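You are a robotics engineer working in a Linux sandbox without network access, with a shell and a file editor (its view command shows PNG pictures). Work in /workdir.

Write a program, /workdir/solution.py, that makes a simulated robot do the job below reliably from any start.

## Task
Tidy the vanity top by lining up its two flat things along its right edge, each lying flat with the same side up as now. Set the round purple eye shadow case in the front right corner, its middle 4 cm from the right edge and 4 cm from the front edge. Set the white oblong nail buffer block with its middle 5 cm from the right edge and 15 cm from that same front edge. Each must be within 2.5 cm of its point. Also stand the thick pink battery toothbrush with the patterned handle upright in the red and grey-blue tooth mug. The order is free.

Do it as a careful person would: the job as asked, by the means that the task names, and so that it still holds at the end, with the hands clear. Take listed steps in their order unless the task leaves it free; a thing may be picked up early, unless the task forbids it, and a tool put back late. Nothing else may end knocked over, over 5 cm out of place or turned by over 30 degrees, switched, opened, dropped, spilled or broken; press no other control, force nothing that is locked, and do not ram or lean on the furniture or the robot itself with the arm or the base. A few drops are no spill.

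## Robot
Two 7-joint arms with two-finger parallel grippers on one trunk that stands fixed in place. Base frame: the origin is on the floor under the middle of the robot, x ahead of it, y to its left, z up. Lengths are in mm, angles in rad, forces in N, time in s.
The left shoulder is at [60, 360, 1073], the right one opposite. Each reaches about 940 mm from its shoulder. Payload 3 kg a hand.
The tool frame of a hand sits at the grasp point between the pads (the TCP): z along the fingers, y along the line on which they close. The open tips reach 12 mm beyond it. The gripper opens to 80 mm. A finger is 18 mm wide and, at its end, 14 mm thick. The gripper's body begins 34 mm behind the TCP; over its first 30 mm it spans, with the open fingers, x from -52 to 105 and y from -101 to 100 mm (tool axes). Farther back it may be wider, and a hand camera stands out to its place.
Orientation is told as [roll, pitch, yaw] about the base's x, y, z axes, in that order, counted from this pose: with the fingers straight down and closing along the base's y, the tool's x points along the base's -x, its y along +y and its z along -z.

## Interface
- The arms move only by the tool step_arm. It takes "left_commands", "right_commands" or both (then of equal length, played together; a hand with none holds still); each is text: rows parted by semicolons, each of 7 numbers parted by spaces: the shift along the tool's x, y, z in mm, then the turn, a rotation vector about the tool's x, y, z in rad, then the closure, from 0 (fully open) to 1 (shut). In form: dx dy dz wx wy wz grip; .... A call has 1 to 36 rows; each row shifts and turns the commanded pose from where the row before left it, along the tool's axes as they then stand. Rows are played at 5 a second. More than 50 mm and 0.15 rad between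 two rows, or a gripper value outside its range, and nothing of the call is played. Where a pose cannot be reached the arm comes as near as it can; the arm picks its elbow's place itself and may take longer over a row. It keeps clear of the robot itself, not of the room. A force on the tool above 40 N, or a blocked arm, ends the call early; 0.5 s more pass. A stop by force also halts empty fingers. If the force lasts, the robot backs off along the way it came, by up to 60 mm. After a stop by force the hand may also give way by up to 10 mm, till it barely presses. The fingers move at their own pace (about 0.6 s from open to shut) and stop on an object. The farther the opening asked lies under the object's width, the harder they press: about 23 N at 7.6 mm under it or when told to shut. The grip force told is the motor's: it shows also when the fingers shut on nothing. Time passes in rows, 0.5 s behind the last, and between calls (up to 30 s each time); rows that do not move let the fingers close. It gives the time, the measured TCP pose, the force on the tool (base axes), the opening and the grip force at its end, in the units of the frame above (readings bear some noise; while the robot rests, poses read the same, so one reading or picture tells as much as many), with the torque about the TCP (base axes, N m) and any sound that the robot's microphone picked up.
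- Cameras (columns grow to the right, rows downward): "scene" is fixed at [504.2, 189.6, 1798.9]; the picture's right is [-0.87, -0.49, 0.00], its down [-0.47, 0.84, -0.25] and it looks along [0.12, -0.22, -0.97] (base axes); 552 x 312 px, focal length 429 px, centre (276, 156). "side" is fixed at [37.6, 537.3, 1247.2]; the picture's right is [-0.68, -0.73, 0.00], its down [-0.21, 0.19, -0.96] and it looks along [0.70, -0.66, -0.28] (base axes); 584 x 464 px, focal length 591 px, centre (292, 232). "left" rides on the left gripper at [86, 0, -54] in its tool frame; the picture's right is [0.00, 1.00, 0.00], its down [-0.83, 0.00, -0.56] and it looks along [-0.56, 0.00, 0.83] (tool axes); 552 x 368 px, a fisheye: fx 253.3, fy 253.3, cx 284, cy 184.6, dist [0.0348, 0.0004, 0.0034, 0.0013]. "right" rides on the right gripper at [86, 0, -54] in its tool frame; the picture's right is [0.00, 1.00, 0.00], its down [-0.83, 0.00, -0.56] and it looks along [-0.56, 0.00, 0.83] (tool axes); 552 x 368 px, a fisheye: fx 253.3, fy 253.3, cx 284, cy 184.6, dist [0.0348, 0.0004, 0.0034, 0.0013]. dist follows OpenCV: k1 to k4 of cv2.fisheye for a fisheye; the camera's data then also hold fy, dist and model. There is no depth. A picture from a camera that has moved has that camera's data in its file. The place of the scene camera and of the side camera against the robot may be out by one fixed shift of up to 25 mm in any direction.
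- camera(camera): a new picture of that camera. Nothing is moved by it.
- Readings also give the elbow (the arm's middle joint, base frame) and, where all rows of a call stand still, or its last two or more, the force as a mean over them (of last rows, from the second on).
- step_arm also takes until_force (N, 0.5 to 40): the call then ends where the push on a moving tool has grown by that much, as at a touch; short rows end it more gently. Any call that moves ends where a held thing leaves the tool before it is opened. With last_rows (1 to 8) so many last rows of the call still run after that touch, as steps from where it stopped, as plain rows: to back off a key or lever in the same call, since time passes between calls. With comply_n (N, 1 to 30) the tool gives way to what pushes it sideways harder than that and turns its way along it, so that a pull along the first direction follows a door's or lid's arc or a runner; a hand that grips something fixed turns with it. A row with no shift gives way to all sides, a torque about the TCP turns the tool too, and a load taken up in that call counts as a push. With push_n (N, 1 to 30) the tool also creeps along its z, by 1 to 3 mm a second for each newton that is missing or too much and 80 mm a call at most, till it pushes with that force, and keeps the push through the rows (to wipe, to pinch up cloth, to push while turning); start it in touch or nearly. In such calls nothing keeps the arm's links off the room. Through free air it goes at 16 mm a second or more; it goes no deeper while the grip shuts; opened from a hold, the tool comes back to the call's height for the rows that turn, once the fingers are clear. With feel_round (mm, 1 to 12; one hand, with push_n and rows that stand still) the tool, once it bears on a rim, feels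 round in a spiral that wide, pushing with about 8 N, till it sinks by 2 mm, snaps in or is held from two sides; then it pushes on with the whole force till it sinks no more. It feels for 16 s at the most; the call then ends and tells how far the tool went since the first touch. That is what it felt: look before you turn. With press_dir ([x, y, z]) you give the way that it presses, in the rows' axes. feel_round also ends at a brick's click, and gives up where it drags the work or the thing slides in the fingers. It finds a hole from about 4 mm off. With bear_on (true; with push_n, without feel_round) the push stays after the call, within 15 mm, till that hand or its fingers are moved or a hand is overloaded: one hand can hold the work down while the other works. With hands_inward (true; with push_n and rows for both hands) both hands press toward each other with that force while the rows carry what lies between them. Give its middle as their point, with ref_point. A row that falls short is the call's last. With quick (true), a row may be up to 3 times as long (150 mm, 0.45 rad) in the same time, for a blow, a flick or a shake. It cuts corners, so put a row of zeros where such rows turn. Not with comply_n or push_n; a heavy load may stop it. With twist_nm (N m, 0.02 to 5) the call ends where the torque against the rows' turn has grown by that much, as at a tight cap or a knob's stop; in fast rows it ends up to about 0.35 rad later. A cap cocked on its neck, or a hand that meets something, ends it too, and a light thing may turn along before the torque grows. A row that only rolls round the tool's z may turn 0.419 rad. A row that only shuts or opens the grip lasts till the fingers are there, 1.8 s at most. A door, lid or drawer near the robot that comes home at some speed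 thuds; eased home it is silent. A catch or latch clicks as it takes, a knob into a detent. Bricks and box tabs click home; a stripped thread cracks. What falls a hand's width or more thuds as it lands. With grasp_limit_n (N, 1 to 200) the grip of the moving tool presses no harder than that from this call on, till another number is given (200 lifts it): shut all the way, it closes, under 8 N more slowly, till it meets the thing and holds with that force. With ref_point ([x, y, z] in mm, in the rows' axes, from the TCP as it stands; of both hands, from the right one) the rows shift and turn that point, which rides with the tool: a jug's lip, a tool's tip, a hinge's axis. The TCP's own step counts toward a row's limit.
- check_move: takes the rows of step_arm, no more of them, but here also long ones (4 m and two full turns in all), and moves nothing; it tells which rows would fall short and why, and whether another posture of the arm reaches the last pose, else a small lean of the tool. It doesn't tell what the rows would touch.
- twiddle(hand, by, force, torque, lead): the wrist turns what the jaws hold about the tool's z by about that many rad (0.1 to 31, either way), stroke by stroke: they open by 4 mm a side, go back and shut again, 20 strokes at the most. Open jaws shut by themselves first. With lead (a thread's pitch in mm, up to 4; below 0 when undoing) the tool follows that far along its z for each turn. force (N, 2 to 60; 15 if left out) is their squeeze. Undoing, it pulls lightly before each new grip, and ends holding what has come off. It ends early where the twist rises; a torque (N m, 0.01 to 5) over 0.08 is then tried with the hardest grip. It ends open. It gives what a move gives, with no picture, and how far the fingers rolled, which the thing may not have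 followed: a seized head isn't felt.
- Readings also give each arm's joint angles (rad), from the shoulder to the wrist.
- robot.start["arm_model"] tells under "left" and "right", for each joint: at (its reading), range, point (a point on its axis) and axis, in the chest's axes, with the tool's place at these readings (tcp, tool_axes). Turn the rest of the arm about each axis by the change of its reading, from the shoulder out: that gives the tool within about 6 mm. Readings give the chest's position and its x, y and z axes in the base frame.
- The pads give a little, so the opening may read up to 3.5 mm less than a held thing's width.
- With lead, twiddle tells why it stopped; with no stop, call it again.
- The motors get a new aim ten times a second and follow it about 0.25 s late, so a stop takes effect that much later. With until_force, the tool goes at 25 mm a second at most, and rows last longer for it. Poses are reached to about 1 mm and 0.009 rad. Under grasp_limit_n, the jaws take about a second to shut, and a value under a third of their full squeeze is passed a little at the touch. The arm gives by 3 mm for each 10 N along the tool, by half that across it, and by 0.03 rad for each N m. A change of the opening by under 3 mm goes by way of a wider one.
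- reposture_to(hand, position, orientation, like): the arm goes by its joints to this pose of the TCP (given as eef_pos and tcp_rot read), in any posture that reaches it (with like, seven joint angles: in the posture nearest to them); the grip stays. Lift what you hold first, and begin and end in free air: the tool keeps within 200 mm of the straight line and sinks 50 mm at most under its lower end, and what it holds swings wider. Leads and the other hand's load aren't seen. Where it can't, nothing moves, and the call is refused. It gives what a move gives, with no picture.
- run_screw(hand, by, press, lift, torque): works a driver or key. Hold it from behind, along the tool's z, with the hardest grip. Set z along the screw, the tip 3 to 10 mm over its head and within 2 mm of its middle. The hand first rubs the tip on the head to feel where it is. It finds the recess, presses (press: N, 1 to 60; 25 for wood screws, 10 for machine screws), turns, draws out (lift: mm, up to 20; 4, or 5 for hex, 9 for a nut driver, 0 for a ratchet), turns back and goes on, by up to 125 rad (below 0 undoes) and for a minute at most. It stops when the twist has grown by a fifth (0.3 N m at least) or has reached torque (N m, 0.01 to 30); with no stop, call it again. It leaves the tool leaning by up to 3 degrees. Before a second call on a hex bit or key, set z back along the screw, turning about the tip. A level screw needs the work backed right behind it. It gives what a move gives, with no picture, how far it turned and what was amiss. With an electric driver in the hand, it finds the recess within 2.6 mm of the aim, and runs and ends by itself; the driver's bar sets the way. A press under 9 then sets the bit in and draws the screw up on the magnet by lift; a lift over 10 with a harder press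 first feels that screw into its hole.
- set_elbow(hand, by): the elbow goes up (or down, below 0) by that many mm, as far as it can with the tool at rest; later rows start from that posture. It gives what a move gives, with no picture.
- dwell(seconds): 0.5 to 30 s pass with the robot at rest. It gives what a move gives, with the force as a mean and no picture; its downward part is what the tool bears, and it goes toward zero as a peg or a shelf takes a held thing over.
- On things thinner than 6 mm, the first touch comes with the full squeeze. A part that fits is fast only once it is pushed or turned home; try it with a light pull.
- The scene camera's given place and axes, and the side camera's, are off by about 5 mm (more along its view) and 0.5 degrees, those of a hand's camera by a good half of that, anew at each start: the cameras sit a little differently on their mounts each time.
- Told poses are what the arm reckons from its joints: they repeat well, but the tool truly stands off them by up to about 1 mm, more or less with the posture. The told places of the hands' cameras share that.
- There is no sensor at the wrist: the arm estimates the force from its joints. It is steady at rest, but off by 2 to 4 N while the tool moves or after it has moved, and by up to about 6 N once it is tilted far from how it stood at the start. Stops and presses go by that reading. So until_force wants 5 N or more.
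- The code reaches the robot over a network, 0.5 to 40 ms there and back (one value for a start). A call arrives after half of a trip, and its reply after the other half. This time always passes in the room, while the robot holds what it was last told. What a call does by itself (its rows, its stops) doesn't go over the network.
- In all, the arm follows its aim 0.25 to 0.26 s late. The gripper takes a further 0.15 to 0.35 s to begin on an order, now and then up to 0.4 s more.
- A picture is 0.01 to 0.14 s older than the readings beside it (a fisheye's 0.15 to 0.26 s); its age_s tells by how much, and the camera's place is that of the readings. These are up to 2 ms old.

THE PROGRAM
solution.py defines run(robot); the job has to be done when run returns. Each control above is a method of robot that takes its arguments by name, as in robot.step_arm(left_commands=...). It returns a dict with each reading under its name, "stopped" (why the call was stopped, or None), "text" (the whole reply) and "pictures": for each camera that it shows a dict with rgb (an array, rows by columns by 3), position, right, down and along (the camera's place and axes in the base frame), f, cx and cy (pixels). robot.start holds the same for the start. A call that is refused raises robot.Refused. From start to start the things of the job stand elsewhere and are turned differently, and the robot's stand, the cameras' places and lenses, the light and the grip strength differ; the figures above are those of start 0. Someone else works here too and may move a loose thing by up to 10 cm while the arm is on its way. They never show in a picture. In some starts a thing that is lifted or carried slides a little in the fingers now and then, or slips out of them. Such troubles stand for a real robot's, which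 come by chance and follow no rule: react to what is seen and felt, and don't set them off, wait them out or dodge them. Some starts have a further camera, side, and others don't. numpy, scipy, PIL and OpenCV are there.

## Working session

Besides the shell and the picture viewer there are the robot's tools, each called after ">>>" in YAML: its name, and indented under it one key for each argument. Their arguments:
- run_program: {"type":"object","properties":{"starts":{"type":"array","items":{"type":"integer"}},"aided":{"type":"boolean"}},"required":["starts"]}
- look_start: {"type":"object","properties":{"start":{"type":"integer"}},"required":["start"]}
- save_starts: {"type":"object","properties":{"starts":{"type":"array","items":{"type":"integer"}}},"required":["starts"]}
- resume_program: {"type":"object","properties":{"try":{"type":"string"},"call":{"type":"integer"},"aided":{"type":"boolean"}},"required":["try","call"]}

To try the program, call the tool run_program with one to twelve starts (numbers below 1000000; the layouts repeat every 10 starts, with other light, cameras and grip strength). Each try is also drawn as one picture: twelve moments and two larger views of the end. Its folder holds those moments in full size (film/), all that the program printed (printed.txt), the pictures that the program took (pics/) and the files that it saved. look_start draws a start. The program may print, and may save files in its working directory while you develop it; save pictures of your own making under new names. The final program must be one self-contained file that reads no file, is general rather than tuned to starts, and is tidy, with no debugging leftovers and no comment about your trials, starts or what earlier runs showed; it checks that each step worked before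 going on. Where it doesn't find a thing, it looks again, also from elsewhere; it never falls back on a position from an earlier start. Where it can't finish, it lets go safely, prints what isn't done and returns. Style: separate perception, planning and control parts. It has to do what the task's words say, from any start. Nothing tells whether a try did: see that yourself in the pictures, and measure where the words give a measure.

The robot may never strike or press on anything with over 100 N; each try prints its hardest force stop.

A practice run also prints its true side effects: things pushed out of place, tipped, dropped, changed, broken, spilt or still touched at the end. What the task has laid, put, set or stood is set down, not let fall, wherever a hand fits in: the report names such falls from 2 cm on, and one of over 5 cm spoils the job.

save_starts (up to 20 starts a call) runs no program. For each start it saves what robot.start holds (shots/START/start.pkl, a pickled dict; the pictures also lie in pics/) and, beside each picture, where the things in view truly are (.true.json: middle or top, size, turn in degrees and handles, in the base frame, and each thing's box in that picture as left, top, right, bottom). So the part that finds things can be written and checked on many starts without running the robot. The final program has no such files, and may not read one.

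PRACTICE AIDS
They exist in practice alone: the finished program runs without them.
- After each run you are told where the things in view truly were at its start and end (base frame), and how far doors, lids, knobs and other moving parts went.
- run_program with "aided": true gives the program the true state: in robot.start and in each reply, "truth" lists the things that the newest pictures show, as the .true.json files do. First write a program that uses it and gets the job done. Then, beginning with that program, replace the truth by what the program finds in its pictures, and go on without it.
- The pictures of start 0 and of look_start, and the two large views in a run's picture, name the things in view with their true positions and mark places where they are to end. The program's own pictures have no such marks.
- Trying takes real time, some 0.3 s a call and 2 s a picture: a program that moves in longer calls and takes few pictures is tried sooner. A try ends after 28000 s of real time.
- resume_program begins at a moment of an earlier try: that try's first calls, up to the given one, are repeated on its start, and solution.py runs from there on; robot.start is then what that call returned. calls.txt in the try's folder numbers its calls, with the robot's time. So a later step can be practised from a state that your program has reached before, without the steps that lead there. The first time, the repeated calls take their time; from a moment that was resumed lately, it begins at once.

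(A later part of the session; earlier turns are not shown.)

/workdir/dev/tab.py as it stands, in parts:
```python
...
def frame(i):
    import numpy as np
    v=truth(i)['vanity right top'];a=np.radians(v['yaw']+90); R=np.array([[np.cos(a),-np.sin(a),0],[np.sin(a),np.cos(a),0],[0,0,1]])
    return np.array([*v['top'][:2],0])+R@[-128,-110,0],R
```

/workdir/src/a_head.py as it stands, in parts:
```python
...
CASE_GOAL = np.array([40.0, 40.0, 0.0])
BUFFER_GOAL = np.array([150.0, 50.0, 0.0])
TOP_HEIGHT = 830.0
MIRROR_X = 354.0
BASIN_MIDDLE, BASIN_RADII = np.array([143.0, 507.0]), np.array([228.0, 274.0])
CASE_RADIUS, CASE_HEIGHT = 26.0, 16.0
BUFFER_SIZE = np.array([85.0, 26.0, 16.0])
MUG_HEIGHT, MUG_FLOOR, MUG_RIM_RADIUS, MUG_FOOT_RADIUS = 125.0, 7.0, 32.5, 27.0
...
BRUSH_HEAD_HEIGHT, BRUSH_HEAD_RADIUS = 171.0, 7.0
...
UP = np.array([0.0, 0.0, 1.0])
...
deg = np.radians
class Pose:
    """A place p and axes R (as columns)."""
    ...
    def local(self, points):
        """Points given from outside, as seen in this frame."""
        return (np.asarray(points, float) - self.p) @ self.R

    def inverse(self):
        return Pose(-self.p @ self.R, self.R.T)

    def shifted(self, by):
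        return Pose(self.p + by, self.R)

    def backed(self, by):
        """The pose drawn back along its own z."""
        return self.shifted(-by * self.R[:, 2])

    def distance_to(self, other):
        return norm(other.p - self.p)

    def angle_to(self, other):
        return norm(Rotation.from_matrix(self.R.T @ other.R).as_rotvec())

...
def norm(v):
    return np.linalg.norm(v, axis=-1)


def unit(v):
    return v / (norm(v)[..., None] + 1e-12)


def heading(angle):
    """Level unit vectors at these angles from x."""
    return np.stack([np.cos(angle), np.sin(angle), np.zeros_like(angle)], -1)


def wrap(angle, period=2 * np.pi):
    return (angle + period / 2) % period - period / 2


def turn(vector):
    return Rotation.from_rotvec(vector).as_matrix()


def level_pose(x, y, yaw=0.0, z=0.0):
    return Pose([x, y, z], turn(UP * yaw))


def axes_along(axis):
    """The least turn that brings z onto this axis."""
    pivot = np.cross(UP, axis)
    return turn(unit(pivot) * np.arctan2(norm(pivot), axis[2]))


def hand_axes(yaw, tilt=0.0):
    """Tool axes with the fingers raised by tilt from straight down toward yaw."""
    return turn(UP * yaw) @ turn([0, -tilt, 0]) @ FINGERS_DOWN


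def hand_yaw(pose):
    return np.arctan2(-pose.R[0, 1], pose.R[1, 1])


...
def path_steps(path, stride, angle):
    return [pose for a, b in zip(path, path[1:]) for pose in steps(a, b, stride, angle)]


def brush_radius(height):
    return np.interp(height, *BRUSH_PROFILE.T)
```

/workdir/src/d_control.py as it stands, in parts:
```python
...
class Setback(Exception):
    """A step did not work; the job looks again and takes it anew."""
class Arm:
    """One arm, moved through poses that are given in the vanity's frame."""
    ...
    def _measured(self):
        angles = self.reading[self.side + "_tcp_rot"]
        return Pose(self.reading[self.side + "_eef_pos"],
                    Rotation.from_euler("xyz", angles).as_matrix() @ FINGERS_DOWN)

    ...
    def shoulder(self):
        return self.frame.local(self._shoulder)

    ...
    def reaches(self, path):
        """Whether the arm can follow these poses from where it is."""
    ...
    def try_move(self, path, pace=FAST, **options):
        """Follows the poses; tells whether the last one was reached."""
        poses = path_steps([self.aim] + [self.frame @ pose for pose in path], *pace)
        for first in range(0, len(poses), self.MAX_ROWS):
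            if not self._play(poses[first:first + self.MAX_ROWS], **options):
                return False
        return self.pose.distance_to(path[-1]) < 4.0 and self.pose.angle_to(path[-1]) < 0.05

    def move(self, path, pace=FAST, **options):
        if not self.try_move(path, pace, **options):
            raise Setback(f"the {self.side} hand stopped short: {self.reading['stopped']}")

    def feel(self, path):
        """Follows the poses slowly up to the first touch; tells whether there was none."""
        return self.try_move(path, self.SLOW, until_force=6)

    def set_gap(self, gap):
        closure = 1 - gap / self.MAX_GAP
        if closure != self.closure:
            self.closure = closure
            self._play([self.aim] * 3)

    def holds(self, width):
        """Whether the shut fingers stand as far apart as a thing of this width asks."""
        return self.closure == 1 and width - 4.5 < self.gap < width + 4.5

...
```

```bash
cd /workdir/src; cat > c_plan.py <<'E'
# =============================================================================
# Planning
# =============================================================================

def chain(a, b, radius, spacing=6.0):
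    """Spheres (x, y, z, radius) along a line."""
    points = np.linspace(a, b, int(norm(np.subtract(b, a)) / spacing) + 2)
    return np.c_[points, np.full(len(points), radius)]


def hoop(middle, radii, z, radius, count):
    """Spheres along a level ellipse."""
    points = middle + heading(np.arange(count) * 2 * np.pi / count)[:, :2] * radii
    return np.c_[points, np.full((count, 2), (z, radius))]


def vanity_fixtures():
    """What stands on and beside the vanity and has to be kept clear of."""
    holder = np.array([279.0, 96.0])
    parts = [hoop(BASIN_MIDDLE, BASIN_RADII - inset, 0, 18, 160) for inset in (19, 38)]
    parts += [hoop(holder, 55, z, 6, 40) for z in (8, 30, 55, 80, 100)]
    # The toothbrushes in the holder lean outward, the tubes stand between them.
    for x, y, lean in ((230, 85, -165), (229, 102, 175), (234, 119, 153), (238, 68, -141),
                       (251, 57, -122), (300, 138, 60), (316, 72, -33)):
        middle = np.array([x, y, 108])
        parts.append(chain(middle, middle + 19 * heading(deg(lean)) + 96 * UP, 7))
    parts += [chain((243, 133, z), (285, 121, z), 5) for z in (120, 145, 169)]
    parts += [chain((306, 127, z), (310, 80, z), 5) for z in (150, 175, 202)]
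    # The tap, and the bottles on the trolley to the right.
    parts += [chain((335, 508, 20), (335, 508, 110), 32), chain((335, 508, 70), (205, 508, 70), 22),
              chain((335, 508, 105), (240, 508, 130), 20)]
    parts += [chain((x, -220, 0), (x, -220, 180), 45, 30) for x in (150, 200, 250, 300)]
    return np.vstack(parts)


def brush_spheres():
    heights = np.arange(13.0, 168.0, 5.0)
    shaft = np.c_[np.outer(heights, UP), brush_radius(heights)]
    head = chain((-3, 0, BRUSH_HEAD_HEIGHT), (3, 0, BRUSH_HEAD_HEIGHT), BRUSH_HEAD_RADIUS + 0.5)
    return np.vstack([shaft, head])


FIXTURES = vanity_fixtures()
SPHERES = {
    "case": hoop(0, CASE_RADIUS - 8, 8, 8, 16),
    "buffer": np.vstack([chain((-36, y, 8), (36, y, 8), 8) for y in (-5.5, 5.5)]),
    "mug": np.vstack([hoop(0, np.interp(z, (0, MUG_HEIGHT), (MUG_FOOT_RADIUS, MUG_RIM_RADIUS)) - 1.5,
                           z, 1.5, 32) for z in np.linspace(10, MUG_HEIGHT - 1.5, 15)]),
    "brush": brush_spheres(),
    "green brush": brush_spheres(),
}

# Boxes in the tool's frame: lowest corner, highest corner, rounding around them.
HAND_BOXES = np.array([
    [-21, -101, -105, 21, 101, -36, 0],   # body
    [-25, -105, -165, 25, 92, -105, 0],   # cable and handle
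    [-52, -14, -90, -30, 14, -54, 0],     # box on its back
    [75, -14, -87, 108, 14, -52, 0],      # camera
    [21, -6, -105, 80, 6, -72, 0],        # camera's arm
    [0, 0, -260, 0, 0, -130, 46],         # wrist
], float)
FINGER_BOXES = np.array([                 # the finger on the +y side, from its pad's face
    [-9, 0, -9, 9, 14, 11, 0],
    [-9.5, 3, -15, 9.5, 17, -9, 0],
    [-10, 6, -21, 10, 21, -15, 0],
    [-10.5, 9, -36, 10.5, 26, -21, 0],
], float)
FINGER_WEIGHT = 2.5   # fingers are placed more exactly than the hand's far ends


def placed(spheres, pose):
    return np.c_[pose.place(spheres[:, :3]), spheres[:, 3]]


def hand_boxes(gap):
    """Middles, half sizes and roundings of the hand's boxes, and a weight for each."""
    boxes = np.vstack([HAND_BOXES, FINGER_BOXES, FINGER_BOXES])
    middles, halves = (boxes[:, 3:6] + boxes[:, :3]) / 2, (boxes[:, 3:6] - boxes[:, :3]) / 2
    middles[len(HAND_BOXES):, 1] += gap / 2
    middles[-len(FINGER_BOXES):, 1] *= -1
    weights = np.where(np.arange(len(boxes)) < len(HAND_BOXES), 1.0, FINGER_WEIGHT)
    return middles, halves, boxes[:, 6], weights


class Room:
    """Tells how clear the hand stays of the fixtures and of the things as last seen."""

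    WIDE = 40.0

    def __init__(self, things, without=None):
        self.spheres = np.vstack([FIXTURES] + [placed(SPHERES[name], pose) for name, pose
                                               in things.items() if name != without])

    def _near(self, point, distance):
        return self.spheres[norm(self.spheres[:, :3] - point) - self.spheres[:, 3] < distance]

    def hand_clearance(self, poses, gap):
        middles, halves, rounding, weights = hand_boxes(gap)
        least = self.WIDE
        for pose in poses:
            spheres = self._near(pose.backed(110).p, 200)
            outside = np.abs(pose.local(spheres[:, :3])[:, None] - middles) - halves
            free = norm(np.maximum(outside, 0)) + np.minimum(outside.max(-1), 0) - spheres[:, 3:]
            centres, reach = pose.place(middles), halves @ np.abs(pose.R).T
            to_mirror = MIRROR_X + 3 - centres[:, 0] - reach[:, 0]
            to_top = np.where(weights == 1, centres[:, 2] - reach[:, 2], np.inf)
            free = np.minimum(free.min(0, initial=np.inf), np.minimum(to_mirror, to_top))
            least = min(least, ((free - rounding) * weights).min())
        return least

    def load_clearance(self, name, poses):
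        """The same for a carried thing at these poses of its own."""
        least = self.WIDE
        for pose in poses:
            own = placed(SPHERES[name], pose)
            spheres = self._near(own[:, :3].mean(0), 130)
            free = norm(own[:, None, :3] - spheres[:, :3]) - own[:, 3:] - spheres[:, 3]
            least = min(least, free.min(initial=np.inf), (MIRROR_X - own[:, 0] - own[:, 3]).min())
        return least

    def path_clearance(self, path, gap):
        return self.hand_clearance(path[:1] + path_steps(path, 15.0, 0.15), gap)


def easy_yaw(shoulder, point):
    """The hand's yaw at this point with the wrist in the middle of its range."""
    return np.arctan2(point[1] - shoulder[1], point[0] - shoulder[0])


def twist(shoulder, pose):
    return wrap(hand_yaw(pose) - easy_yaw(shoulder, pose.p))


def untwisted(shoulder, path):
    """The path with half turns split, so that they go the way that the wrist allows."""
    result = path[:1]
    for a, b in zip(path, path[1:]):
        if abs(twist(shoulder, a) - twist(shoulder, b)) > deg(150):
            middle = (a.p + b.p) / 2
            result.append(Pose(middle, hand_axes(easy_yaw(shoulder, middle))))
        result.append(b)
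    return result


def free_routes(room, shoulder, start, goal, gap):
    """Ways for the empty hand that keep clear, the shortest first."""
    def drawn(pose, front, height):
        return Pose([min(pose.p[0], front), pose.p[1], max(pose.p[2], height)], pose.R)

    enough = min(20.0, room.hand_clearance([start, goal], gap) - 2.0)
    for front, height in ((np.inf, 0), (np.inf, 110), (120, 110), (50, 110), (np.inf, 290),
                          (200, 290), (50, 290)):
        path = [start, drawn(start, front, height), drawn(goal, front, height), goal]
        if height == 0:
            path = [start, goal]
        path = untwisted(shoulder, path)
        if room.path_clearance(path, gap) >= enough:
            yield path[1:]


def parking_pose(side, pose):
    """The nearest pose in which this hand is out of the other one's way."""
    x, y, z = pose.p
    y = max(y, 520.0) if side == "left" else min(y, -200.0)
    return Pose([min(x, 0.0), y, max(z, 370.0)], pose.R)


# ---- flat things ------------------------------------------------------------

Transfer = namedtuple("Transfer", "gap pick carry place")
WIDTHS = {"case": 2 * CASE_RADIUS, "buffer": BUFFER_SIZE[1], "brush": 7.0}
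HOVER = 75.0
MAX_TWIST = deg(105)


def tip_depth(tilt):
    """How far the fingertips reach under the TCP."""
    return 11.3 * np.cos(tilt) + 9.0 * np.sin(tilt)


def flat_grips(name, at):
    """Hand poses that grip a flat thing low down, each with its opening and a cost."""
    if name == "case":
        ways = [(yaw, 0.0) for yaw in deg(np.arange(0, 360, 15))]
    else:
        ways = itertools.product((at.yaw, at.yaw + np.pi), (0.0, -16.0, 16.0, -28.0, 28.0))
    for (yaw, along), tilt, play in itertools.product(ways, deg([0, 12, 24]), (20.0, 12.0)):
        point = at.place([along, 0, 0]) + UP * (tip_depth(tilt) + 1.5)
        cost = 12 * tilt + abs(along) / 3 + (20 - play) / 2
        yield Pose(point, hand_axes(yaw, tilt)), WIDTHS[name] + play, cost


def flat_goals(name, at, point):
    """Poses for the thing at this point, each with a cost; the buffer goes along the edge."""
    if name == "case":
        return [(level_pose(*point[:2], at.yaw + deg(by)), 0.0) for by in range(0, 360, 30)]
    return [(level_pose(*point[:2], deg(yaw)), 20 * abs(np.sin(deg(yaw))))
            for yaw in range(0, 360, 30)]


def carry_path(room, name, at, pick, place):
    """The lowest way from pick to place on which hand and thing keep clear, or None."""
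    held = pick.inverse() @ at
    for lift, front in itertools.product((12.0, 26.0), (np.inf, 90.0, 55.0)):
        up, over = pick.shifted(UP * lift), place.shifted(UP * lift)
        vias = [Pose([front, *pose.p[1:]], pose.R) for pose in (up, over) if pose.p[0] > front]
        path = [up, *vias, over]
        poses = path_steps(path, 12.0, 0.15)
        ends = room.load_clearance(name, [at, place @ held])
        if (room.hand_clearance(poses, WIDTHS[name]) > 7.0
                and room.load_clearance(name, [pose @ held for pose in poses]) > min(7.0, ends)):
            return path
    return None


def flat_transfers(things, name, point, shoulder):
    """Ways to move a flat thing to a point, the best first."""
    room, at = Room(things, without=name), things[name]

    def rated(pose, gap):
        if abs(twist(shoulder, pose)) > MAX_TWIST:
            return np.inf
        free = room.path_clearance([pose, pose.backed(HOVER)], gap)
        return np.inf if free < 6.0 else max(0.0, 22.0 - free) + 1.5 * twist(shoulder, pose) ** 2

    grips = [(cost + rated(pick, gap), pick, gap) for pick, gap, cost in flat_grips(name, at)]
    goals = [(goal, cost) for goal, cost in flat_goals(name, at, point)
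             if room.load_clearance(name, [goal]) > 4.0]
    options = []
    for cost, pick, gap in sorted(grips, key=lambda grip: grip[0])[:24]:
        for goal, goal_cost in goals if np.isfinite(cost) else ():
            place = goal @ at.inverse() @ pick
            if pick.angle_to(place) < deg(150):
                total = cost + goal_cost + pick.angle_to(place) + rated(place, WIDTHS[name] + 14)
                options.append((total, gap, pick, place))
    for total, gap, pick, place in sorted(options, key=lambda option: option[0]):
        carry = carry_path(room, name, at, pick, place) if np.isfinite(total) else None
        if carry:
            yield Transfer(gap, pick, carry, place)


# ---- the toothbrush ---------------------------------------------------------

NECK_HEIGHT = 150.0      # high enough for the fingers to stay above the mug's rim
NECK_GAP, RELEASE_GAP = 16.0, 28.0
APPROACH = 100.0


def neck_grips(things, shoulder):
    """Hand poses that take the standing brush by its neck, the best first."""
    room, neck = Room(things, without="brush"), things["brush"].place(UP * NECK_HEIGHT)
    options = []
    for tilt, yaw in itertools.product(deg([42, 48, 54]), deg(np.arange(-60, 41, 4))):
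        pick = Pose(neck, hand_axes(yaw, tilt)).backed(1.5)
        free = min(room.path_clearance([pick, pick.backed(APPROACH)], NECK_GAP),
                   room.path_clearance([pick, pick.shifted(UP * 60)], WIDTHS["brush"]))
        if free > 4.0:
            cost = -min(free, 16.0) + 10 * abs(tilt - deg(54)) + 2 * twist(shoulder, pick) ** 2
            options.append((cost, pick))
    return [pick for _, pick in sorted(options, key=lambda option: option[0])]


def hand_for_brush(held, foot, axis, yaw):
    """The hand pose, at about this yaw, that gives the held brush this foot and axis."""
    plumb = axes_along(held.R[:, 2]).T
    plumb = turn(UP * (yaw - hand_yaw(Pose([0, 0, 0], plumb)))) @ plumb
    axes = axes_along(axis) @ plumb
    return Pose(foot - axes @ held.p, axes)


def insertion(mug, held, yaw, lean, toward):
    """Hand poses that enter the mug plumb and set the brush on its floor, leaning."""
    path = []
    for height, share in ((MUG_HEIGHT + 22, 0.0), (MUG_HEIGHT - 25, 0.0), (50.0, 0.8), (MUG_FLOOR, 1.0)):
        way, angle = heading(toward), share * lean
        foot = mug.p + UP * (height + 13 * np.sin(angle)) + way * share * (4 - 55 * lean)
        path.append(hand_for_brush(held, foot, UP * np.cos(angle) + way * np.sin(angle), yaw))
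    return path


def insertions(things, held, shoulder):
    """Ways to put the held brush into the mug, the best first."""
    room, options = Room(things, without="brush"), []
    for yaw, lean, toward in itertools.product(deg(np.arange(-56, 41, 4)), deg([0, 4, 7, 9, 11]),
                                               deg(np.arange(75, 226, 15))):
        if lean == 0 and toward != np.pi:
            continue
        path = insertion(things["mug"], held, yaw, lean, toward)
        free = room.hand_clearance(path[-1:], RELEASE_GAP)
        if free > 2.0:
            options.append((25 * lean + twist(shoulder, path[-1]) ** 2, free, path))
    options.sort(key=lambda option: option[0] - min(option[1], 16.0))
    rated = []
    for cost, free, path in options[:40]:
        free = min(free, room.path_clearance(path, WIDTHS["brush"]),
                   room.path_clearance([path[-1], path[-1].backed(APPROACH)], RELEASE_GAP))
        if free > 2.0:
            rated.append((cost - min(free, 16.0), path))
    return [path for _, path in sorted(rated, key=lambda option: option[0])]


E
cat > /workdir/dev/plantest.py <<'E'
import time
exec(open('/workdir/src/a_head.py').read()+open('/workdir/src/c_plan.py').read())
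np.set_printoptions(precision=1,suppress=True)
base={'mug':level_pose(317,188),'brush':level_pose(334,267),'green brush':level_pose(336,237)}
L=[((55,186),(116,147)),((83,38),(140,194)),((65,181),(147,189)),((47,117),(168,170)),((70,170),(157,145)),((30,219),(134,201)),((38,104),(127,205)),((40,137),(198,208)),((66,80),(168,170)),((25,96),(102,161))]
d=lambda p:(p.p,round(np.degrees(hand_yaw(p))),round(np.degrees(np.arccos(-p.R[2,2]))))
sh=np.array([-420,-230,243.])
for b,c in L:
    T=dict(base,buffer=level_pose(*b,np.pi/2),case=level_pose(*c))
    for n,g in (('buffer',BUFFER_GOAL),('case',CASE_GOAL)):
        t0=time.time();t=next(flat_transfers(T,n,g,sh),None);r=Room(T,n)
        print(n,t and (t.gap,d(t.pick),len(t.carry),t.carry[0].p[2].round(),d(t.place),r.hand_clearance([t.pick],t.gap).round(1),r.hand_clearance([t.place],t.gap).round(1)),round(time.time()-t0,2))
        T[n]=t.place@t.pick.inverse()@T[n]
sh=np.array([-420,500,243.]);r=Room(T,'brush')
t0=time.time();G=neck_grips(T,sh);print(time.time()-t0,[(d(g),r.hand_clearance([g],16).round(1)) for g in G[:6]])
held=G[0].inverse()@T['brush']
t0=time.time();I=insertions(T,held,sh);print(time.time()-t0)
for p in I[:6]: print(d(p[-1]),np.degrees((p[-1]@held).R[:,2]),r.path_clearance(p,7).round(1),r.load_clearance('brush',[q@held for q in path_steps(p,5,.1)]).round(1))
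E
cd /workdir; python3 dev/plantest.py
```

```text
buffer (np.float64(46.0), (array([ 55. , 186. ,  14.4]), 90, 12), 2, np.float64(40.0), (array([150. ,  50. ,  14.4]), 0, 12), np.float64(29.3), np.float64(29.3)) 1.05Traceback (most recent call last):
  File "/workdir/dev/plantest.py", line 12, in <module>
    print(n,t and (t.gap,d(t.pick),len(t.carry),t.carry[0].p[2].round(),d(t.place),r.hand_clearance([t.pick],t.gap).round(1),r.hand_clearance([t.place],t.gap).round(1)),round(time.time()-t0,2))
                                                                                                                             ^^^^^^^^^^^^^^^^^^^^^^^^^^^^^^^^^^^^^^^
AttributeError: 'float' object has no attribute 'round'
```

```bash
cd /workdir; sed -i 's/r.hand_clearance(\[t.pick\],t.gap).round(1),r.hand_clearance(\[t.place\],t.gap).round(1)/round(r.hand_clearance([t.pick],t.gap)),round(r.hand_clearance([t.place],t.gap))/; s/^np.set_printoptions(/np.set_printoptions(legacy="1.25",/' dev/plantest.py; python3 dev/plantest.py
```

```text
buffer (46.0, (array([ 55. , 186. ,  14.4]), 90, 12), 2, 40.0, (array([150. ,  50. ,  14.4]), 0, 12), 29, 29) 1.59
case (72.0, (array([116. , 147. ,  12.8]), 15, 0), 2, 25.0, (array([40. , 40. , 12.8]), 15, 0), 31, 40) 1.15
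buffer (46.0, (array([83. , 38. , 14.4]), 90, 12), 2, 26.0, (array([150. ,  50. ,  14.4]), 0, 12), 40, 34) 1.77
case (72.0, (array([140. , 194. ,  12.8]), 90, 0), 3, 25.0, (array([40. , 40. , 12.8]), 60, 0), 25, 37) 1.28
buffer (46.0, (array([ 65. , 181. ,  14.4]), 90, 12), 2, 26.0, (array([150. ,  50. ,  14.4]), 0, 12), 32, 34) 0.92
case (72.0, (array([147. , 189. ,  12.8]), 105, 0), 3, 25.0, (array([40. , 40. , 12.8]), 45, 0), 30, 40) 0.71
buffer (46.0, (array([ 47. , 117. ,  14.4]), 90, 12), 2, 26.0, (array([150. ,  50. ,  14.4]), 0, 12), 40, 34) 0.81
case (72.0, (array([168. , 170. ,  14.4]), 0, 12), 2, 26.0, (array([40. , 40. , 14.4]), 0, 12), 27, 40) 0.98
buffer (46.0, (array([ 70. , 170. ,  14.4]), 90, 12), 3, 26.0, (array([150. ,  50. ,  14.4]), 0, 12), 29, 32) 0.83
case (72.0, (array([157. , 145. ,  14.4]), 15, 12), 3, 26.0, (array([40. , 40. , 14.4]), 15, 12), 29, 40) 0.84
buffer (46.0, (array([ 30. , 219. ,  14.4]), 90, 12), 2, 26.0, (array([150. ,  50. ,  14.4]), 0, 12), 29, 34) 0.75
case (72.0, (array([134. , 201. ,  12.8]), 90, 0), 3, 25.0, (array([40. , 40. , 12.8]), 60, 0), 33, 37) 0.62
buffer (46.0, (array([ 38. , 104. ,  14.4]), 90, 12), 2, 26.0, (array([150. ,  50. ,  14.4]), 0, 12), 40, 34) 0.78
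case (72.0, (array([127. , 205. ,  12.8]), 90, 0), 3, 25.0, (array([40. , 40. , 12.8]), 60, 0), 37, 37) 0.54
buffer (46.0, (array([ 40. , 137. ,  14.4]), 90, 12), 2, 26.0, (array([150. ,  50. ,  14.4]), 0, 12), 40, 34) 0.79
case (72.0, (array([198. , 208. ,  14.4]), -60, 12), 2, 26.0, (array([40. , 40. , 14.4]), 0, 12), 29, 40) 1.03
buffer (46.0, (array([66. , 80. , 14.4]), 90, 12), 2, 26.0, (array([150. ,  50. ,  14.4]), 0, 12), 39, 34) 0.84
case (72.0, (array([168. , 170. ,  14.4]), 0, 12), 2, 26.0, (array([40. , 40. , 14.4]), 0, 12), 27, 40) 0.88
buffer (46.0, (array([25. , 96. , 14.4]), 90, 12), 2, 26.0, (array([150. ,  50. ,  14.4]), 0, 12), 40, 30) 0.73
case (72.0, (array([102. , 161. ,  12.8]), 30, 0), 2, 25.0, (array([40. , 40. , 12.8]), 30, 0), 32, 40) 0.58
0.49735593795776367 [((array([332.8, 267.3, 150.9]), -12, 54), 9.0), ((array([332.8, 267.2, 150.9]), -8, 54), 7.7), ((array([332.8, 267.3, 150.9]), -16, 54), 7.4), ((array([332.9, 267.2, 151. ]), -12, 48), 7.9), ((array([332.9, 267.3, 151. ]), -16, 48), 7.4), ((array([332.9, 267.4, 150.9]), -20, 54), 5.4)]
2.179985523223877
(array([310.2, 210. , 157.4]), -29, 62) [-2.8 10.6 56.2] 7.4 5.5
(array([311. , 206.9, 157.9]), -28, 60) [-2.3  8.7 56.6] 5.2 6.4
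(array([310.1, 210. , 157.4]), -25, 61) [-2.8 10.6 56.2] 4.8 5.5
(array([311.9, 203.7, 158.2]), -28, 59) [-1.8  6.7 56.9] 3.0 7.3
(array([315.8, 210.2, 157.6]), 0, 55) [-0.  10.9 56.2] 4.0 5.4
(array([320.7, 206.5, 158.1]), -8, 53) [ 2.3  8.7 56.6] 2.6 6.4
```

```bash
cd /workdir; cat > dev/plantest2.py <<'E'
exec(open('/workdir/src/a_head.py').read()+open('/workdir/src/c_plan.py').read())
np.set_printoptions(legacy="1.25",precision=1,suppress=True)
T={'mug':level_pose(317,188),'brush':level_pose(334,267),'green brush':level_pose(336,237)}
r=Room(T,'brush')
def why(pose,gap):
    m,h,rd,w=hand_boxes(gap);s=r.spheres
    o=np.abs(pose.local(s[:,:3])[:,None]-m)-h;f=(norm(np.maximum(o,0))+np.minimum(o.max(-1),0)-s[:,3:]-rd)*w
    i,j=np.unravel_index(f.argmin(),f.shape)
    mir=(MIRROR_X+3-pose.place(m)[:,0]-(h@np.abs(pose.R).T)[:,0]-rd)*w
    return s[i],j,f.min().round(1),'mirror',mir.argmin(),mir.min().round(1)
for th in (42,48,54,60,66):
    pick=Pose(T['brush'].place(UP*151),hand_axes(deg(-10),deg(th))).backed(1.5)
    held=pick.inverse()@T['brush']
    for lean in (9,11,12.5):
        G=sorted(((r.hand_clearance(insertion(T['mug'],held,deg(y),deg(lean),deg(t))[-1:],20),y,t) for y in range(-56,0,2) for t in range(80,210,10)),reverse=True)
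        c,y,t=G[0];p=insertion(T['mug'],held,deg(y),deg(lean),deg(t))
        print(th,lean,y,t,round(c,1),why(p[-1],20),round(r.path_clearance(p,7),1),round(r.load_clearance('brush',[q@held for q in path_steps(p,5,.1)]),1))
E
python3 dev/plantest2.py
```

```text
42 9 -8 100 8.3 (array([309.5, 154.5, 204. ,   7. ]), 0, 8.3, 'mirror', 0, 39.6) 8.3 6.4
42 11 -8 100 10.3 (array([217.1, 127.6, 204. ,   7. ]), 0, 10.3, 'mirror', 0, 40.3) 10.3 5.4
42 12.5 -28 110 11.9 (array([221.1, 125.6, 181.4,   7. ]), 0, 12.1, 'mirror', 0, 11.9) 1.0 4.8
48 9 -30 110 8.2 (array([221.1, 125.6, 181.4,   7. ]), 0, 8.2, 'mirror', 0, 9.8) 1.5 6.4
48 11 -30 110 11.2 (array([221.1, 125.6, 181.4,   7. ]), 0, 11.2, 'mirror', 0, 11.3) 1.5 5.4
48 12.5 -30 110 12.3 (array([220.1, 126.1, 187.1,   7. ]), 0, 13.5, 'mirror', 0, 12.3) 1.5 4.8
54 9 -32 110 9.6 (array([221.1, 125.6, 181.4,   7. ]), 0, 9.6, 'mirror', 0, 10.0) 1.7 6.4
54 11 -32 110 11.4 (array([220.1, 126.1, 187.1,   7. ]), 0, 12.7, 'mirror', 0, 11.4) 1.7 5.4
54 12.5 -44 160 13.7 (array([220.1, 126.1, 187.1,   7. ]), 0, 13.7, 'mirror', 0, 14.5) -17.2 4.8
60 9 -34 110 9.9 (array([220.1, 126.1, 187.1,   7. ]), 0, 11.3, 'mirror', 0, 9.9) 1.7 6.4
60 11 -44 160 13.5 (array([220.1, 126.1, 187.1,   7. ]), 0, 14.5, 'mirror', 0, 13.5) -14.4 5.4
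60 12.5 -44 160 16.8 (array([220.1, 126.1, 187.1,   7. ]), 0, 17.7, 'mirror', 0, 16.8) -14.4 4.8
66 9 -44 170 12.5 (array([221.1, 125.6, 181.4,   7. ]), 0, 12.5, 'mirror', 0, 12.8) -11.7 6.4
66 11 -42 150 16.2 (array([220.1, 126.1, 187.1,   7. ]), 0, 16.2, 'mirror', 0, 16.4) -8.5 5.5
66 12.5 -42 150 19.3 (array([220.1, 126.1, 187.1,   7. ]), 0, 19.4, 'mirror', 0, 19.3) -8.5 4.8
```

```bash
cd /workdir/src; python3 - <<'E'
s=open('c_plan.py').read()
s=s.replace("""        path.append(hand_for_brush(held, foot, UP * np.cos(angle) + way * np.sin(angle), yaw))
""","""        axis = UP * np.cos(angle) + way * np.sin(angle)
        path.append(hand_for_brush(held, foot, axis, yaw * (0.6 + 0.4 * share)))
""")
s=s.replace("deg(np.arange(-56, 41, 4)), deg([0, 4, 7, 9, 11])","deg(np.arange(-47, 41, 3)), deg([0, 4, 7, 9, 11])")
s=s.replace("NECK_HEIGHT = 150.0 ","NECK_HEIGHT = 151.0 ")
open('c_plan.py','w').write(s)
E
cat > /workdir/dev/truth_job.py <<'E'
# ---------------- development only: the job on true state, logging pictures
import pickle
class Job:
    def __init__(s,robot):
        s.robot=robot;s.arms={k:Arm(robot,k) for k in ('left','right')};s.things={};s.log=[]
        v=[t for t in robot.start['truth'] if t['name']=='vanity right top'][0]
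        f=level_pose(*v['top'][:2],deg(v['yaw']+90),TOP_HEIGHT);s.frame=f@level_pose(-128,-110)
        for a in s.arms.values(): a.frame=s.frame
        s.things['green brush']=level_pose(336,237);s.take(robot.start['truth'],None)
    def take(s,truth,arm):
        for t in truth:
            n={'nail buffer':'buffer','eye shadow case':'case','tooth mug':'mug','battery toothbrush':'brush'}.get(t['name'])
            if not n: continue
            c=s.frame.local(t['centre'])
            if n=='brush' and norm(c-[336,237,89])<4: continue
            P=level_pose(c[0],c[1],deg(t['yaw'])-s.frame.yaw+(np.pi/2 if n=='brush' else 0))
            if n=='brush': s.bc=c;s.bt=t['tilt']
            if n in s.things and not(arm and arm.closure==1) and P.distance_to(s.things[n])>3: print('  !!',n,'now',P.p.round(),'was',s.things[n].p.round(),'tilt',t['tilt'],'z',c[2])
            s.things[n]=P
    def look(s,arm,tag):
        r=s.robot.camera(camera=arm.side);s.take(r['truth'],arm)
        pic=dict(r['pictures'][arm.side]);pic['rgb']=np.array(pic['rgb'])
        s.log.append(dict(tag=tag,side=arm.side,pic=pic,truth=r['truth'],pose=(arm._measured().p,arm._measured().R),gap=arm.gap,frame=(s.frame.p,s.frame.R)))
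    def travel(s,arm,goal,gap):
        for path in free_routes(Room(s.things),arm.shoulder,arm.pose,goal,max(gap,arm.gap)):
            if arm.reaches(path):
                arm.closure=1-gap/80;arm.move(path);return
        raise Setback('no route')
    def use(s,arm):
        for o in s.arms.values():
            if o is not arm:
                g=parking_pose(o.side,o.pose)
                if g.distance_to(o.pose)>10: s.travel(o,Pose(g.p,hand_axes(easy_yaw(o.shoulder,g.p))),80)
    def by_distance(s,*pts): return sorted(s.arms.values(),key=lambda a:max(norm(a.shoulder[:2]-p[:2]) for p in pts))
    def survey(s):
        arm=s.by_distance(np.array([150,120.]))[0];s.use(arm)
        for p,y,t in (((40,60,170),0,0),((60,190,170),-15,0)):
            s.travel(arm,Pose(p,hand_axes(deg(y),deg(t))),80);s.look(arm,'survey')
    def plan(s,arm,name,goal):
        for t in itertools.islice(flat_transfers(s.things,name,goal,arm.shoulder),6):
            h=t.pick.backed(HOVER)
            if arm.reaches(untwisted(arm.shoulder,[arm.pose,h])[1:]+[t.pick,*t.carry,t.place]): return t
            print('  unreachable')
    def flat(s,name,goal):
        for arm in s.by_distance(s.things[name].p,goal):
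            s.use(arm);t=s.plan(arm,name,goal)
            if t: break
        else: raise Setback('no plan')
        for _ in range(4):
            was=s.things[name]
            s.travel(arm,t.pick.backed(HOVER),t.gap);s.look(arm,'hover '+name)
            if was.distance_to(s.things[name])<2:
                arm.move([t.pick.backed(22)],Arm.CARRY);s.look(arm,'low '+name)
                if was.distance_to(s.things[name])<2: break
                arm.move([t.pick.backed(HOVER)])
            t=s.plan(arm,name,goal)
        ok=arm.feel([t.pick]);s.look(arm,'at '+name)
        if was.distance_to(s.things[name])>4 or not ok:
            arm.move([t.pick.backed(HOVER)]);raise Setback('not there')
        arm.set_gap(0);g0=arm.gap
        ok=arm.try_move(t.carry,Arm.CARRY);print(name,arm.side,'gap',g0,arm.gap,arm.reading['stopped'],round(arm.reading['t']))
        s.look(arm,'carry '+name)
        if ok and arm.holds(WIDTHS[name]):
            ok=arm.feel([t.place.shifted(-2*UP)]);print('  down',ok,(arm.pose.p-t.place.p).round(1),arm.gap)
        arm.set_gap(WIDTHS[name]+14)
        arm.move([arm.pose.backed(HOVER)],Arm.CARRY);s.look(arm,'after '+name)
    def brush(s):
        arm=s.arms['left'];s.use(arm)
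        for p,y,t in (((130,150,230),10,25),((170,320,200),-30,35)):
            s.travel(arm,Pose(p,hand_axes(deg(y),deg(t))),80 if y>0 else NECK_GAP);s.look(arm,'back')
        for _ in range(4):
            was=s.things['brush']
            for pick in neck_grips(s.things,arm.shoulder):
                if arm.reaches([pick.backed(APPROACH),pick,pick.shifted(UP*150)]): break
                print('  unreachable')
            s.travel(arm,pick.backed(APPROACH),NECK_GAP);s.look(arm,'far')
            if was.distance_to(s.things['brush'])>2: continue
            arm.move([pick.backed(32)],Arm.CARRY);s.look(arm,'near')
            if was.distance_to(s.things['brush'])<2: break
            arm.move([pick.backed(APPROACH)])
        ok=arm.feel([pick]);s.look(arm,'neck');arm.set_gap(0);print('brush',ok,arm.gap,round(np.degrees(hand_yaw(pick))),np.round(arm.reading['left_joint angles'],2))
        def held():
            p=arm.pose;c=p.local(s.bc);n=np.array([0,0,1.5]);ax=unit(n-c);print('  held',c.round(1),s.bt,arm.gap,round(arm.reading['t']))
            return Pose(c-89*ax,axes_along(ax))
        away=np.array([-10,6,0.])
        arm.move([pick.shifted(UP*4),pick.shifted(away+UP*14)],Arm.SLOW);s.look(arm,'lift');held()
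        arm.move([pick.shifted(away*2+UP*150)],Arm.CARRY);s.look(arm,'up');H=held()
        if not arm.holds(7): raise Setback('lost')
        for k in range(2):
            for path in insertions(s.things,H,arm.shoulder):
                if arm.reaches(path): break
                print('  unreachable')
            if k==0:
                arm.move([path[0].shifted([-45,0,0])],Arm.CARRY);s.look(arm,'before mug');H=held()
        arm.move(path[:1],Arm.CARRY);s.look(arm,'over mug');held()
        ok=arm.feel(path[1:2]);s.look(arm,'in mug');held()
        ok=ok and arm.feel(path[2:]+[path[-1].shifted(-3*UP)]);print('  down',ok,(arm.pose.p-path[-1].p).round(1),round(np.degrees(hand_yaw(path[-1]))),np.round(arm.reading['left_joint angles'],2),arm.reading['left_elbow']);s.look(arm,'down');held()
        arm.set_gap(RELEASE_GAP);arm.move([arm.pose.backed(APPROACH)],Arm.SLOW);s.look(arm,'after brush')
        s.travel(arm,Pose((130,150,230),hand_axes(deg(10),deg(25))),80);s.look(arm,'end')
def run(robot):
    np.set_printoptions(legacy="1.25",precision=1,suppress=True)
    j=Job(robot)
    try:
        j.survey()
        for n,g in (('buffer',BUFFER_GOAL),('case',CASE_GOAL)):
            for k in range(4):
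                if norm(j.things[n].p-g)<12: break
                try: j.flat(n,g)
                except Setback as e: print('SETBACK',e)
        try: j.brush()
        except Setback as e: print('SETBACK',e);j.look(j.arms['left'],'fail')
        print('END',{k:v.p[:2].round() for k,v in j.things.items()},j.bc.round(),j.bt)
    finally: pickle.dump(j.log,open('log.pkl','wb'))
E
cd /workdir; cat src/a_head.py src/c_plan.py src/d_control.py dev/truth_job.py > solution.py; python3 dev/plantest.py | tail -7
```

```text
2.915649175643921
(array([300.2, 204.6, 158.3]), -41, 65) [-7.7  7.7 56.2] 7.9 5.4
(array([304.8, 208.1, 158.4]), -35, 64) [-5.5  9.5 56.2] 7.4 5.5
(array([310.1, 210.2, 158.4]), -30, 62) [-2.8 10.6 56.2] 7.3 5.5
(array([294.5, 194.7, 158.4]), -47, 64) [-10.6   2.8  56.2] 7.2 5.5
(array([304.8, 208.1, 158.4]), -38, 64) [-5.5  9.5 56.2] 6.3 5.5
(array([296.7, 200. , 158.3]), -44, 65) [-9.5  5.5 56.2] 6.2 5.5
```

>>> run_program:
  starts: [0,5,7]
  aided: true

```text
start 0: the program ran to its end; ended at 102 s after 91 calls; force stops 0; side effects: none; picture: runs/007_start0/film.png
truly, at the start (base frame, mm): nail buffer middle [577.0, 76.0, 838.0], turned -90.0 degrees; vanity right top top [650.0, 0.0, 830.0], turned -90.0 degrees; eye shadow case middle [638.0, 37.0, 835.0], turned -12.0 degrees; battery toothbrush middle [856.0, 157.0, 919.0], turned -90.0 degrees; tooth mug middle [839.0, 78.0, 893.0], turned -90.0 degrees; lotion bottle pump middle [717.0, -326.0, 993.0], slid to -0.0 (shut 0.0, open 13.0); deodorant can cap middle [674.0, -448.0, 961.0], turned -80.0 degrees; lotion bottle pump middle [816.0, -318.0, 1033.0], slid to -0.0 (shut 0.0, open 13.0); washbasin tap lever middle [827.0, 398.0, 937.0], turned to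 -0.0 degrees (shut 0.0, open 28.0); deodorant can cap middle [668.0, -362.0, 856.0], turned -90.0 degrees; toothbrush middle [760.0, -42.0, 938.0], turned -141.0 degrees; mouth rinse bottle flip lid middle [804.0, -41.0, 1000.0], turned to -0.0 degrees (shut 0.0, open 150.0); toothbrush middle [752.0, -25.0, 938.0], turned -165.0 degrees; toothbrush middle [773.0, -53.0, 938.0], turned -122.0 degrees; toothbrush middle [751.0, -8.0, 938.0], turned 175.0 degrees; lotion bottle middle [724.0, -328.0, 866.0], turned -105.0 degrees
truly, at the end (base frame, mm): nail buffer middle [673.0, -60.0, 838.0], turned -180.0 degrees; vanity right top top [650.0, 0.0, 830.0], turned -90.0 degrees; eye shadow case middle [564.0, -72.0, 835.0], turned -12.0 degrees; battery toothbrush middle [846.0, 74.0, 923.0], turned -124.0 degrees; tooth mug middle [839.0, 78.0, 893.0], turned -90.0 degrees; toothbrush middle [756.0, 9.0, 938.0], turned 153.0 degrees; toothbrush middle [751.0, -8.0, 938.0], turned 175.0 degrees; toothbrush middle [752.0, -25.0, 938.0], turned -165.0 degrees; toothbrush middle [760.0, -42.0, 938.0], turned -141.0 degrees; mouth rinse bottle flip lid middle [804.0, -41.0, 1000.0], turned to -0.0 degrees (shut 0.0, open 150.0); toothbrush middle [773.0, -53.0, 938.0], turned -122.0 degrees; toothpaste tube middle [786.0, 17.0, 920.0], turned -15.0 degrees; toothbrush middle [822.0, 28.0, 938.0], turned 60.0 degrees; mouth rinse bottle middle [804.0, -41.0, 917.0], turned -90.0 degrees; toothpaste tube middle [830.0, -7.0, 938.0], turned -85.0 degrees; toothbrush middle [838.0, -38.0, 938.0], turned -33.0 degrees
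truly, parts that move: lotion bottle pump slides from 0 (shut) to 13 (open) mm: -0 at the start, -0 to -0 on the way, -0 at the end; washbasin tap lever turns from 0 (shut) to 28 (open) degrees: -0 at the start, -0 to -0 on the way, -0 at the end; mouth rinse bottle flip lid turns from 0 (shut) to 150 (open) degrees: -0 at the start, -0 to -0 on the way, -0 at the end; eye shadow case lid turns from 0 (shut) to 125 (open) degrees: -0 at the start, -0 to -0 on the way, -0 at the end
buffer right gap 25.5 0.0 stopped in row 8 (right hand): the held thing left the tool; the commanded pose is now the measured one 19
buffer right gap 25.5 25.5 None 34
  down False [ 0.8 -0.4 -0. ] 25.5
case left gap 51.3 51.3 None 54
  down True [ 0.  -0.8 -0.1] 51.3
  !! case now [42. 38.  0.] was [40. 41.  0.] tilt 0 z 5.0
brush True 6.0 -12 [ 0.3  0.8 -0.1  1.6  0.4 -0.2 -0.3]
  held [51.5 -0.  38.7] 0 6.0 72
  held [52.4  0.6 38.8] 1 6.0 75
  held [53.4  0.3 38.6] 0 6.0 79
  held [52.9  0.7 39.2] 1 6.0 83
  held [52.9  0.4 39.1] 1 6.0 86
  down True [ 2.3  1.3 -2.9] -41 [-0.5  1.1  1.   1.7  0.  -0.2 -0.9] [358.0, 425.1, 1189.1]
  held [52.2 -0.3 38.7] 12 6.0 92
  !! brush now [324. 184.   0.] was [312. 196.   0.] tilt 0 z 93.0
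END {'green brush': array([336., 237.]), 'buffer': array([151.,  50.]), 'case': array([42., 38.]), 'brush': array([324., 184.]), 'mug': array([317., 188.])} [324. 184.  93.] 0

start 5: the program ran to its end; ended at 89 s after 75 calls; force stops 0; side effects: none; picture: runs/007_start5/film.png
truly, at the start (base frame, mm): nail buffer middle [402.0, 59.0, 838.0], turned -90.0 degrees; vanity right top top [500.0, -50.0, 830.0], turned -90.0 degrees; eye shadow case middle [506.0, 41.0, 835.0], turned 95.0 degrees; battery toothbrush middle [706.0, 107.0, 919.0], turned -90.0 degrees; tooth mug middle [689.0, 28.0, 893.0], turned -90.0 degrees; lotion bottle pump middle [567.0, -376.0, 993.0], slid to -0.0 (shut 0.0, open 13.0); lotion bottle pump middle [666.0, -368.0, 1033.0], slid to -0.0 (shut 0.0, open 13.0); mouth rinse bottle flip lid middle [654.0, -91.0, 1000.0], turned to -0.0 degrees (shut 0.0, open 150.0); toothbrush middle [610.0, -91.0, 938.0], turned -141.0 degrees; toothbrush middle [623.0, -103.0, 938.0], turned -122.0 degrees; toothbrush middle [602.0, -74.0, 938.0], turned -165.0 degrees; toothbrush middle [601.0, -58.0, 938.0], turned 175.0 degrees; toothbrush middle [606.0, -41.0, 938.0], turned 153.0 degrees; toothbrush middle [688.0, -88.0, 938.0], turned -33.0 degrees; mouth rinse bottle middle [654.0, -91.0, 917.0], turned -90.0 degrees; deodorant can cap middle [524.0, -498.0, 961.0], turned -80.0 degrees
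truly, at the end (base frame, mm): nail buffer middle [523.0, -110.0, 838.0], turned -180.0 degrees; vanity right top top [500.0, -50.0, 830.0], turned -90.0 degrees; eye shadow case middle [413.0, -120.0, 835.0], turned 95.0 degrees; battery toothbrush middle [689.0, 28.0, 923.0], turned -122.0 degrees; tooth mug middle [689.0, 28.0, 893.0], turned -90.0 degrees; toothbrush middle [606.0, -41.0, 938.0], turned 153.0 degrees; toothbrush middle [601.0, -58.0, 938.0], turned 175.0 degrees; toothbrush middle [602.0, -74.0, 938.0], turned -165.0 degrees; toothbrush middle [610.0, -91.0, 938.0], turned -141.0 degrees; mouth rinse bottle flip lid middle [654.0, -91.0, 1000.0], turned to -0.0 degrees (shut 0.0, open 150.0); toothbrush middle [623.0, -103.0, 938.0], turned -122.0 degrees; toothpaste tube middle [636.0, -33.0, 920.0], turned -15.0 degrees; toothbrush middle [672.0, -22.0, 938.0], turned 60.0 degrees; mouth rinse bottle middle [654.0, -91.0, 917.0], turned -90.0 degrees; toothpaste tube middle [680.0, -57.0, 938.0], turned -85.0 degrees; toothbrush middle [688.0, -88.0, 938.0], turned -33.0 degrees
truly, parts that move: lotion bottle pump slides from 0 (shut) to 13 (open) mm: -0 at the start, -0 to -0 on the way, -0 at the end; mouth rinse bottle flip lid turns from 0 (shut) to 150 (open) degrees: -0 at the start, -0 to -0 on the way, -0 at the end; eye shadow case lid turns from 0 (shut) to 125 (open) degrees: -0 at the start, -0 to -0 on the way, -0 at the end; washbasin tap lever turns from 0 (shut) to 28 (open) degrees: -0 at the start, -0 to -0 on the way, -0 at the end
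buffer right gap 25.5 25.5 None 19
  down False [1.  0.1 0.1] 25.5
case left gap 51.0 51.0 None 38
  down False [ 0.5  0.4 -0.4] 51.0
brush True 6.0 -12 [ 2.3 -1.  -1.8  2.  -2.2  0.8  1.5]
  held [53.   0.5 40.2] 0 6.0 59
  held [53.  -0.3 40. ] 0 6.0 61
  held [53.4 -0.4 39.7] 1 5.7 66
  held [52.8  0.1 40.4] 1 5.7 70
  held [53.5 -0.5 39.7] 1 5.7 73
  down True [ 0.2 -0.1 -2. ] -41 [ 2.3 -1.3 -1.8  1.9 -2.5  0.3  1.3] [330.0, 528.9, 1147.0]
  held [55.8 -0.1 36.6] 9 5.7 79
  !! brush now [317. 188.   0.] was [307. 198.   0.] tilt 0 z 93.0
END {'green brush': array([336., 237.]), 'buffer': array([151.,  50.]), 'case': array([41., 40.]), 'brush': array([317., 188.]), 'mug': array([317., 188.])} [317. 188.  93.] 0

start 7: the program ran to its end; ended at 84 s after 73 calls; force stops 0; side effects: none; picture: runs/007_start7/film.png
truly, at the start (base frame, mm): nail buffer middle [377.0, 488.0, 838.0], turned -45.0 degrees; vanity right top top [459.0, 531.0, 830.0], turned -45.0 degrees; eye shadow case middle [439.0, 650.0, 835.0], turned 130.0 degrees; battery toothbrush middle [494.0, 787.0, 919.0], turned -45.0 degrees; tooth mug middle [538.0, 719.0, 893.0], turned -45.0 degrees; mouth rinse bottle flip lid middle [598.0, 611.0, 1000.0], turned to -0.0 degrees (shut 0.0, open 150.0); toothbrush middle [549.0, 585.0, 938.0], turned -120.0 degrees; toothbrush middle [536.0, 597.0, 938.0], turned -140.0 degrees; toothbrush middle [528.0, 612.0, 938.0], turned -161.0 degrees; toothbrush middle [566.0, 579.0, 938.0], turned -96.0 degrees; toothbrush middle [583.0, 580.0, 938.0], turned -77.0 degrees; toothbrush middle [561.0, 672.0, 938.0], turned 105.0 degrees; toothbrush middle [619.0, 637.0, 938.0], turned 12.0 degrees; deodorant can cap middle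 [793.0, 231.0, 961.0], turned -35.0 degrees; toothpaste tube middle [544.0, 639.0, 920.0], turned 30.0 degrees; mouth rinse bottle middle [598.0, 611.0, 917.0], turned -45.0 degrees
truly, at the end (base frame, mm): nail buffer middle [518.0, 504.0, 838.0], turned 45.0 degrees; vanity right top top [459.0, 531.0, 830.0], turned -45.0 degrees; eye shadow case middle [442.0, 420.0, 835.0], turned 137.0 degrees; battery toothbrush middle [541.0, 718.0, 923.0], turned -76.0 degrees; tooth mug middle [538.0, 719.0, 893.0], turned -45.0 degrees; toothbrush middle [528.0, 612.0, 938.0], turned -161.0 degrees; toothbrush middle [536.0, 597.0, 938.0], turned -140.0 degrees; toothbrush middle [549.0, 585.0, 938.0], turned -120.0 degrees; toothbrush middle [566.0, 579.0, 938.0], turned -96.0 degrees; mouth rinse bottle flip lid middle [598.0, 611.0, 1000.0], turned to -0.0 degrees (shut 0.0, open 150.0); toothbrush middle [583.0, 580.0, 938.0], turned -77.0 degrees; toothpaste tube middle [544.0, 639.0, 920.0], turned 30.0 degrees; toothbrush middle [561.0, 672.0, 938.0], turned 105.0 degrees; mouth rinse bottle middle [598.0, 611.0, 917.0], turned -45.0 degrees; toothpaste tube middle [592.0, 653.0, 938.0], turned -40.0 degrees; toothbrush middle [619.0, 637.0, 938.0], turned 12.0 degrees
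truly, parts that move: mouth rinse bottle flip lid turns from 0 (shut) to 150 (open) degrees: -0 at the start, -0 to -0 on the way, -0 at the end; eye shadow case lid turns from 0 (shut) to 125 (open) degrees: -0 at the start, -0 to -0 on the way, -0 at the end; washbasin tap lever turns from 0 (shut) to 28 (open) degrees: -0 at the start, -0 to -0 on the way, -0 at the end
buffer left gap 25.2 25.0 None 19
  down False [ 0.1 -0.2  3.7] 25.0
case left gap 51.0 50.0 None 37
  down False [-0.5  0.4 11.9] 50.0
brush True 5.8 -12 [ 1.7 -0.3 -2.4  2.1  2.7  0.1 -2.9]
  held [50.   0.4 37.1] 0 5.8 54
  held [52.8  0.  38. ] 0 5.8 56
  held [52.5 -0.  38.5] 1 5.8 61
  held [52.9 -0.4 38.7] 1 5.8 65
  held [52.6  0.6 38.5] 1 5.8 68
  down False [ 1.1 -1.4 -0.7] -41 [ 1.2 -0.2 -2.   2.3  2.   0.6 -2.5] [97.1, 482.9, 1373.0]
  held [56.1  0.4 35.9] 9 5.5 74
  !! brush now [318. 184.   0.] was [308. 196.   0.] tilt 0 z 93.0
END {'green brush': array([336., 237.]), 'buffer': array([151.,  49.]), 'case': array([37., 44.]), 'brush': array([318., 184.]), 'mug': array([317., 187.])} [318. 184.  93.] 0
```

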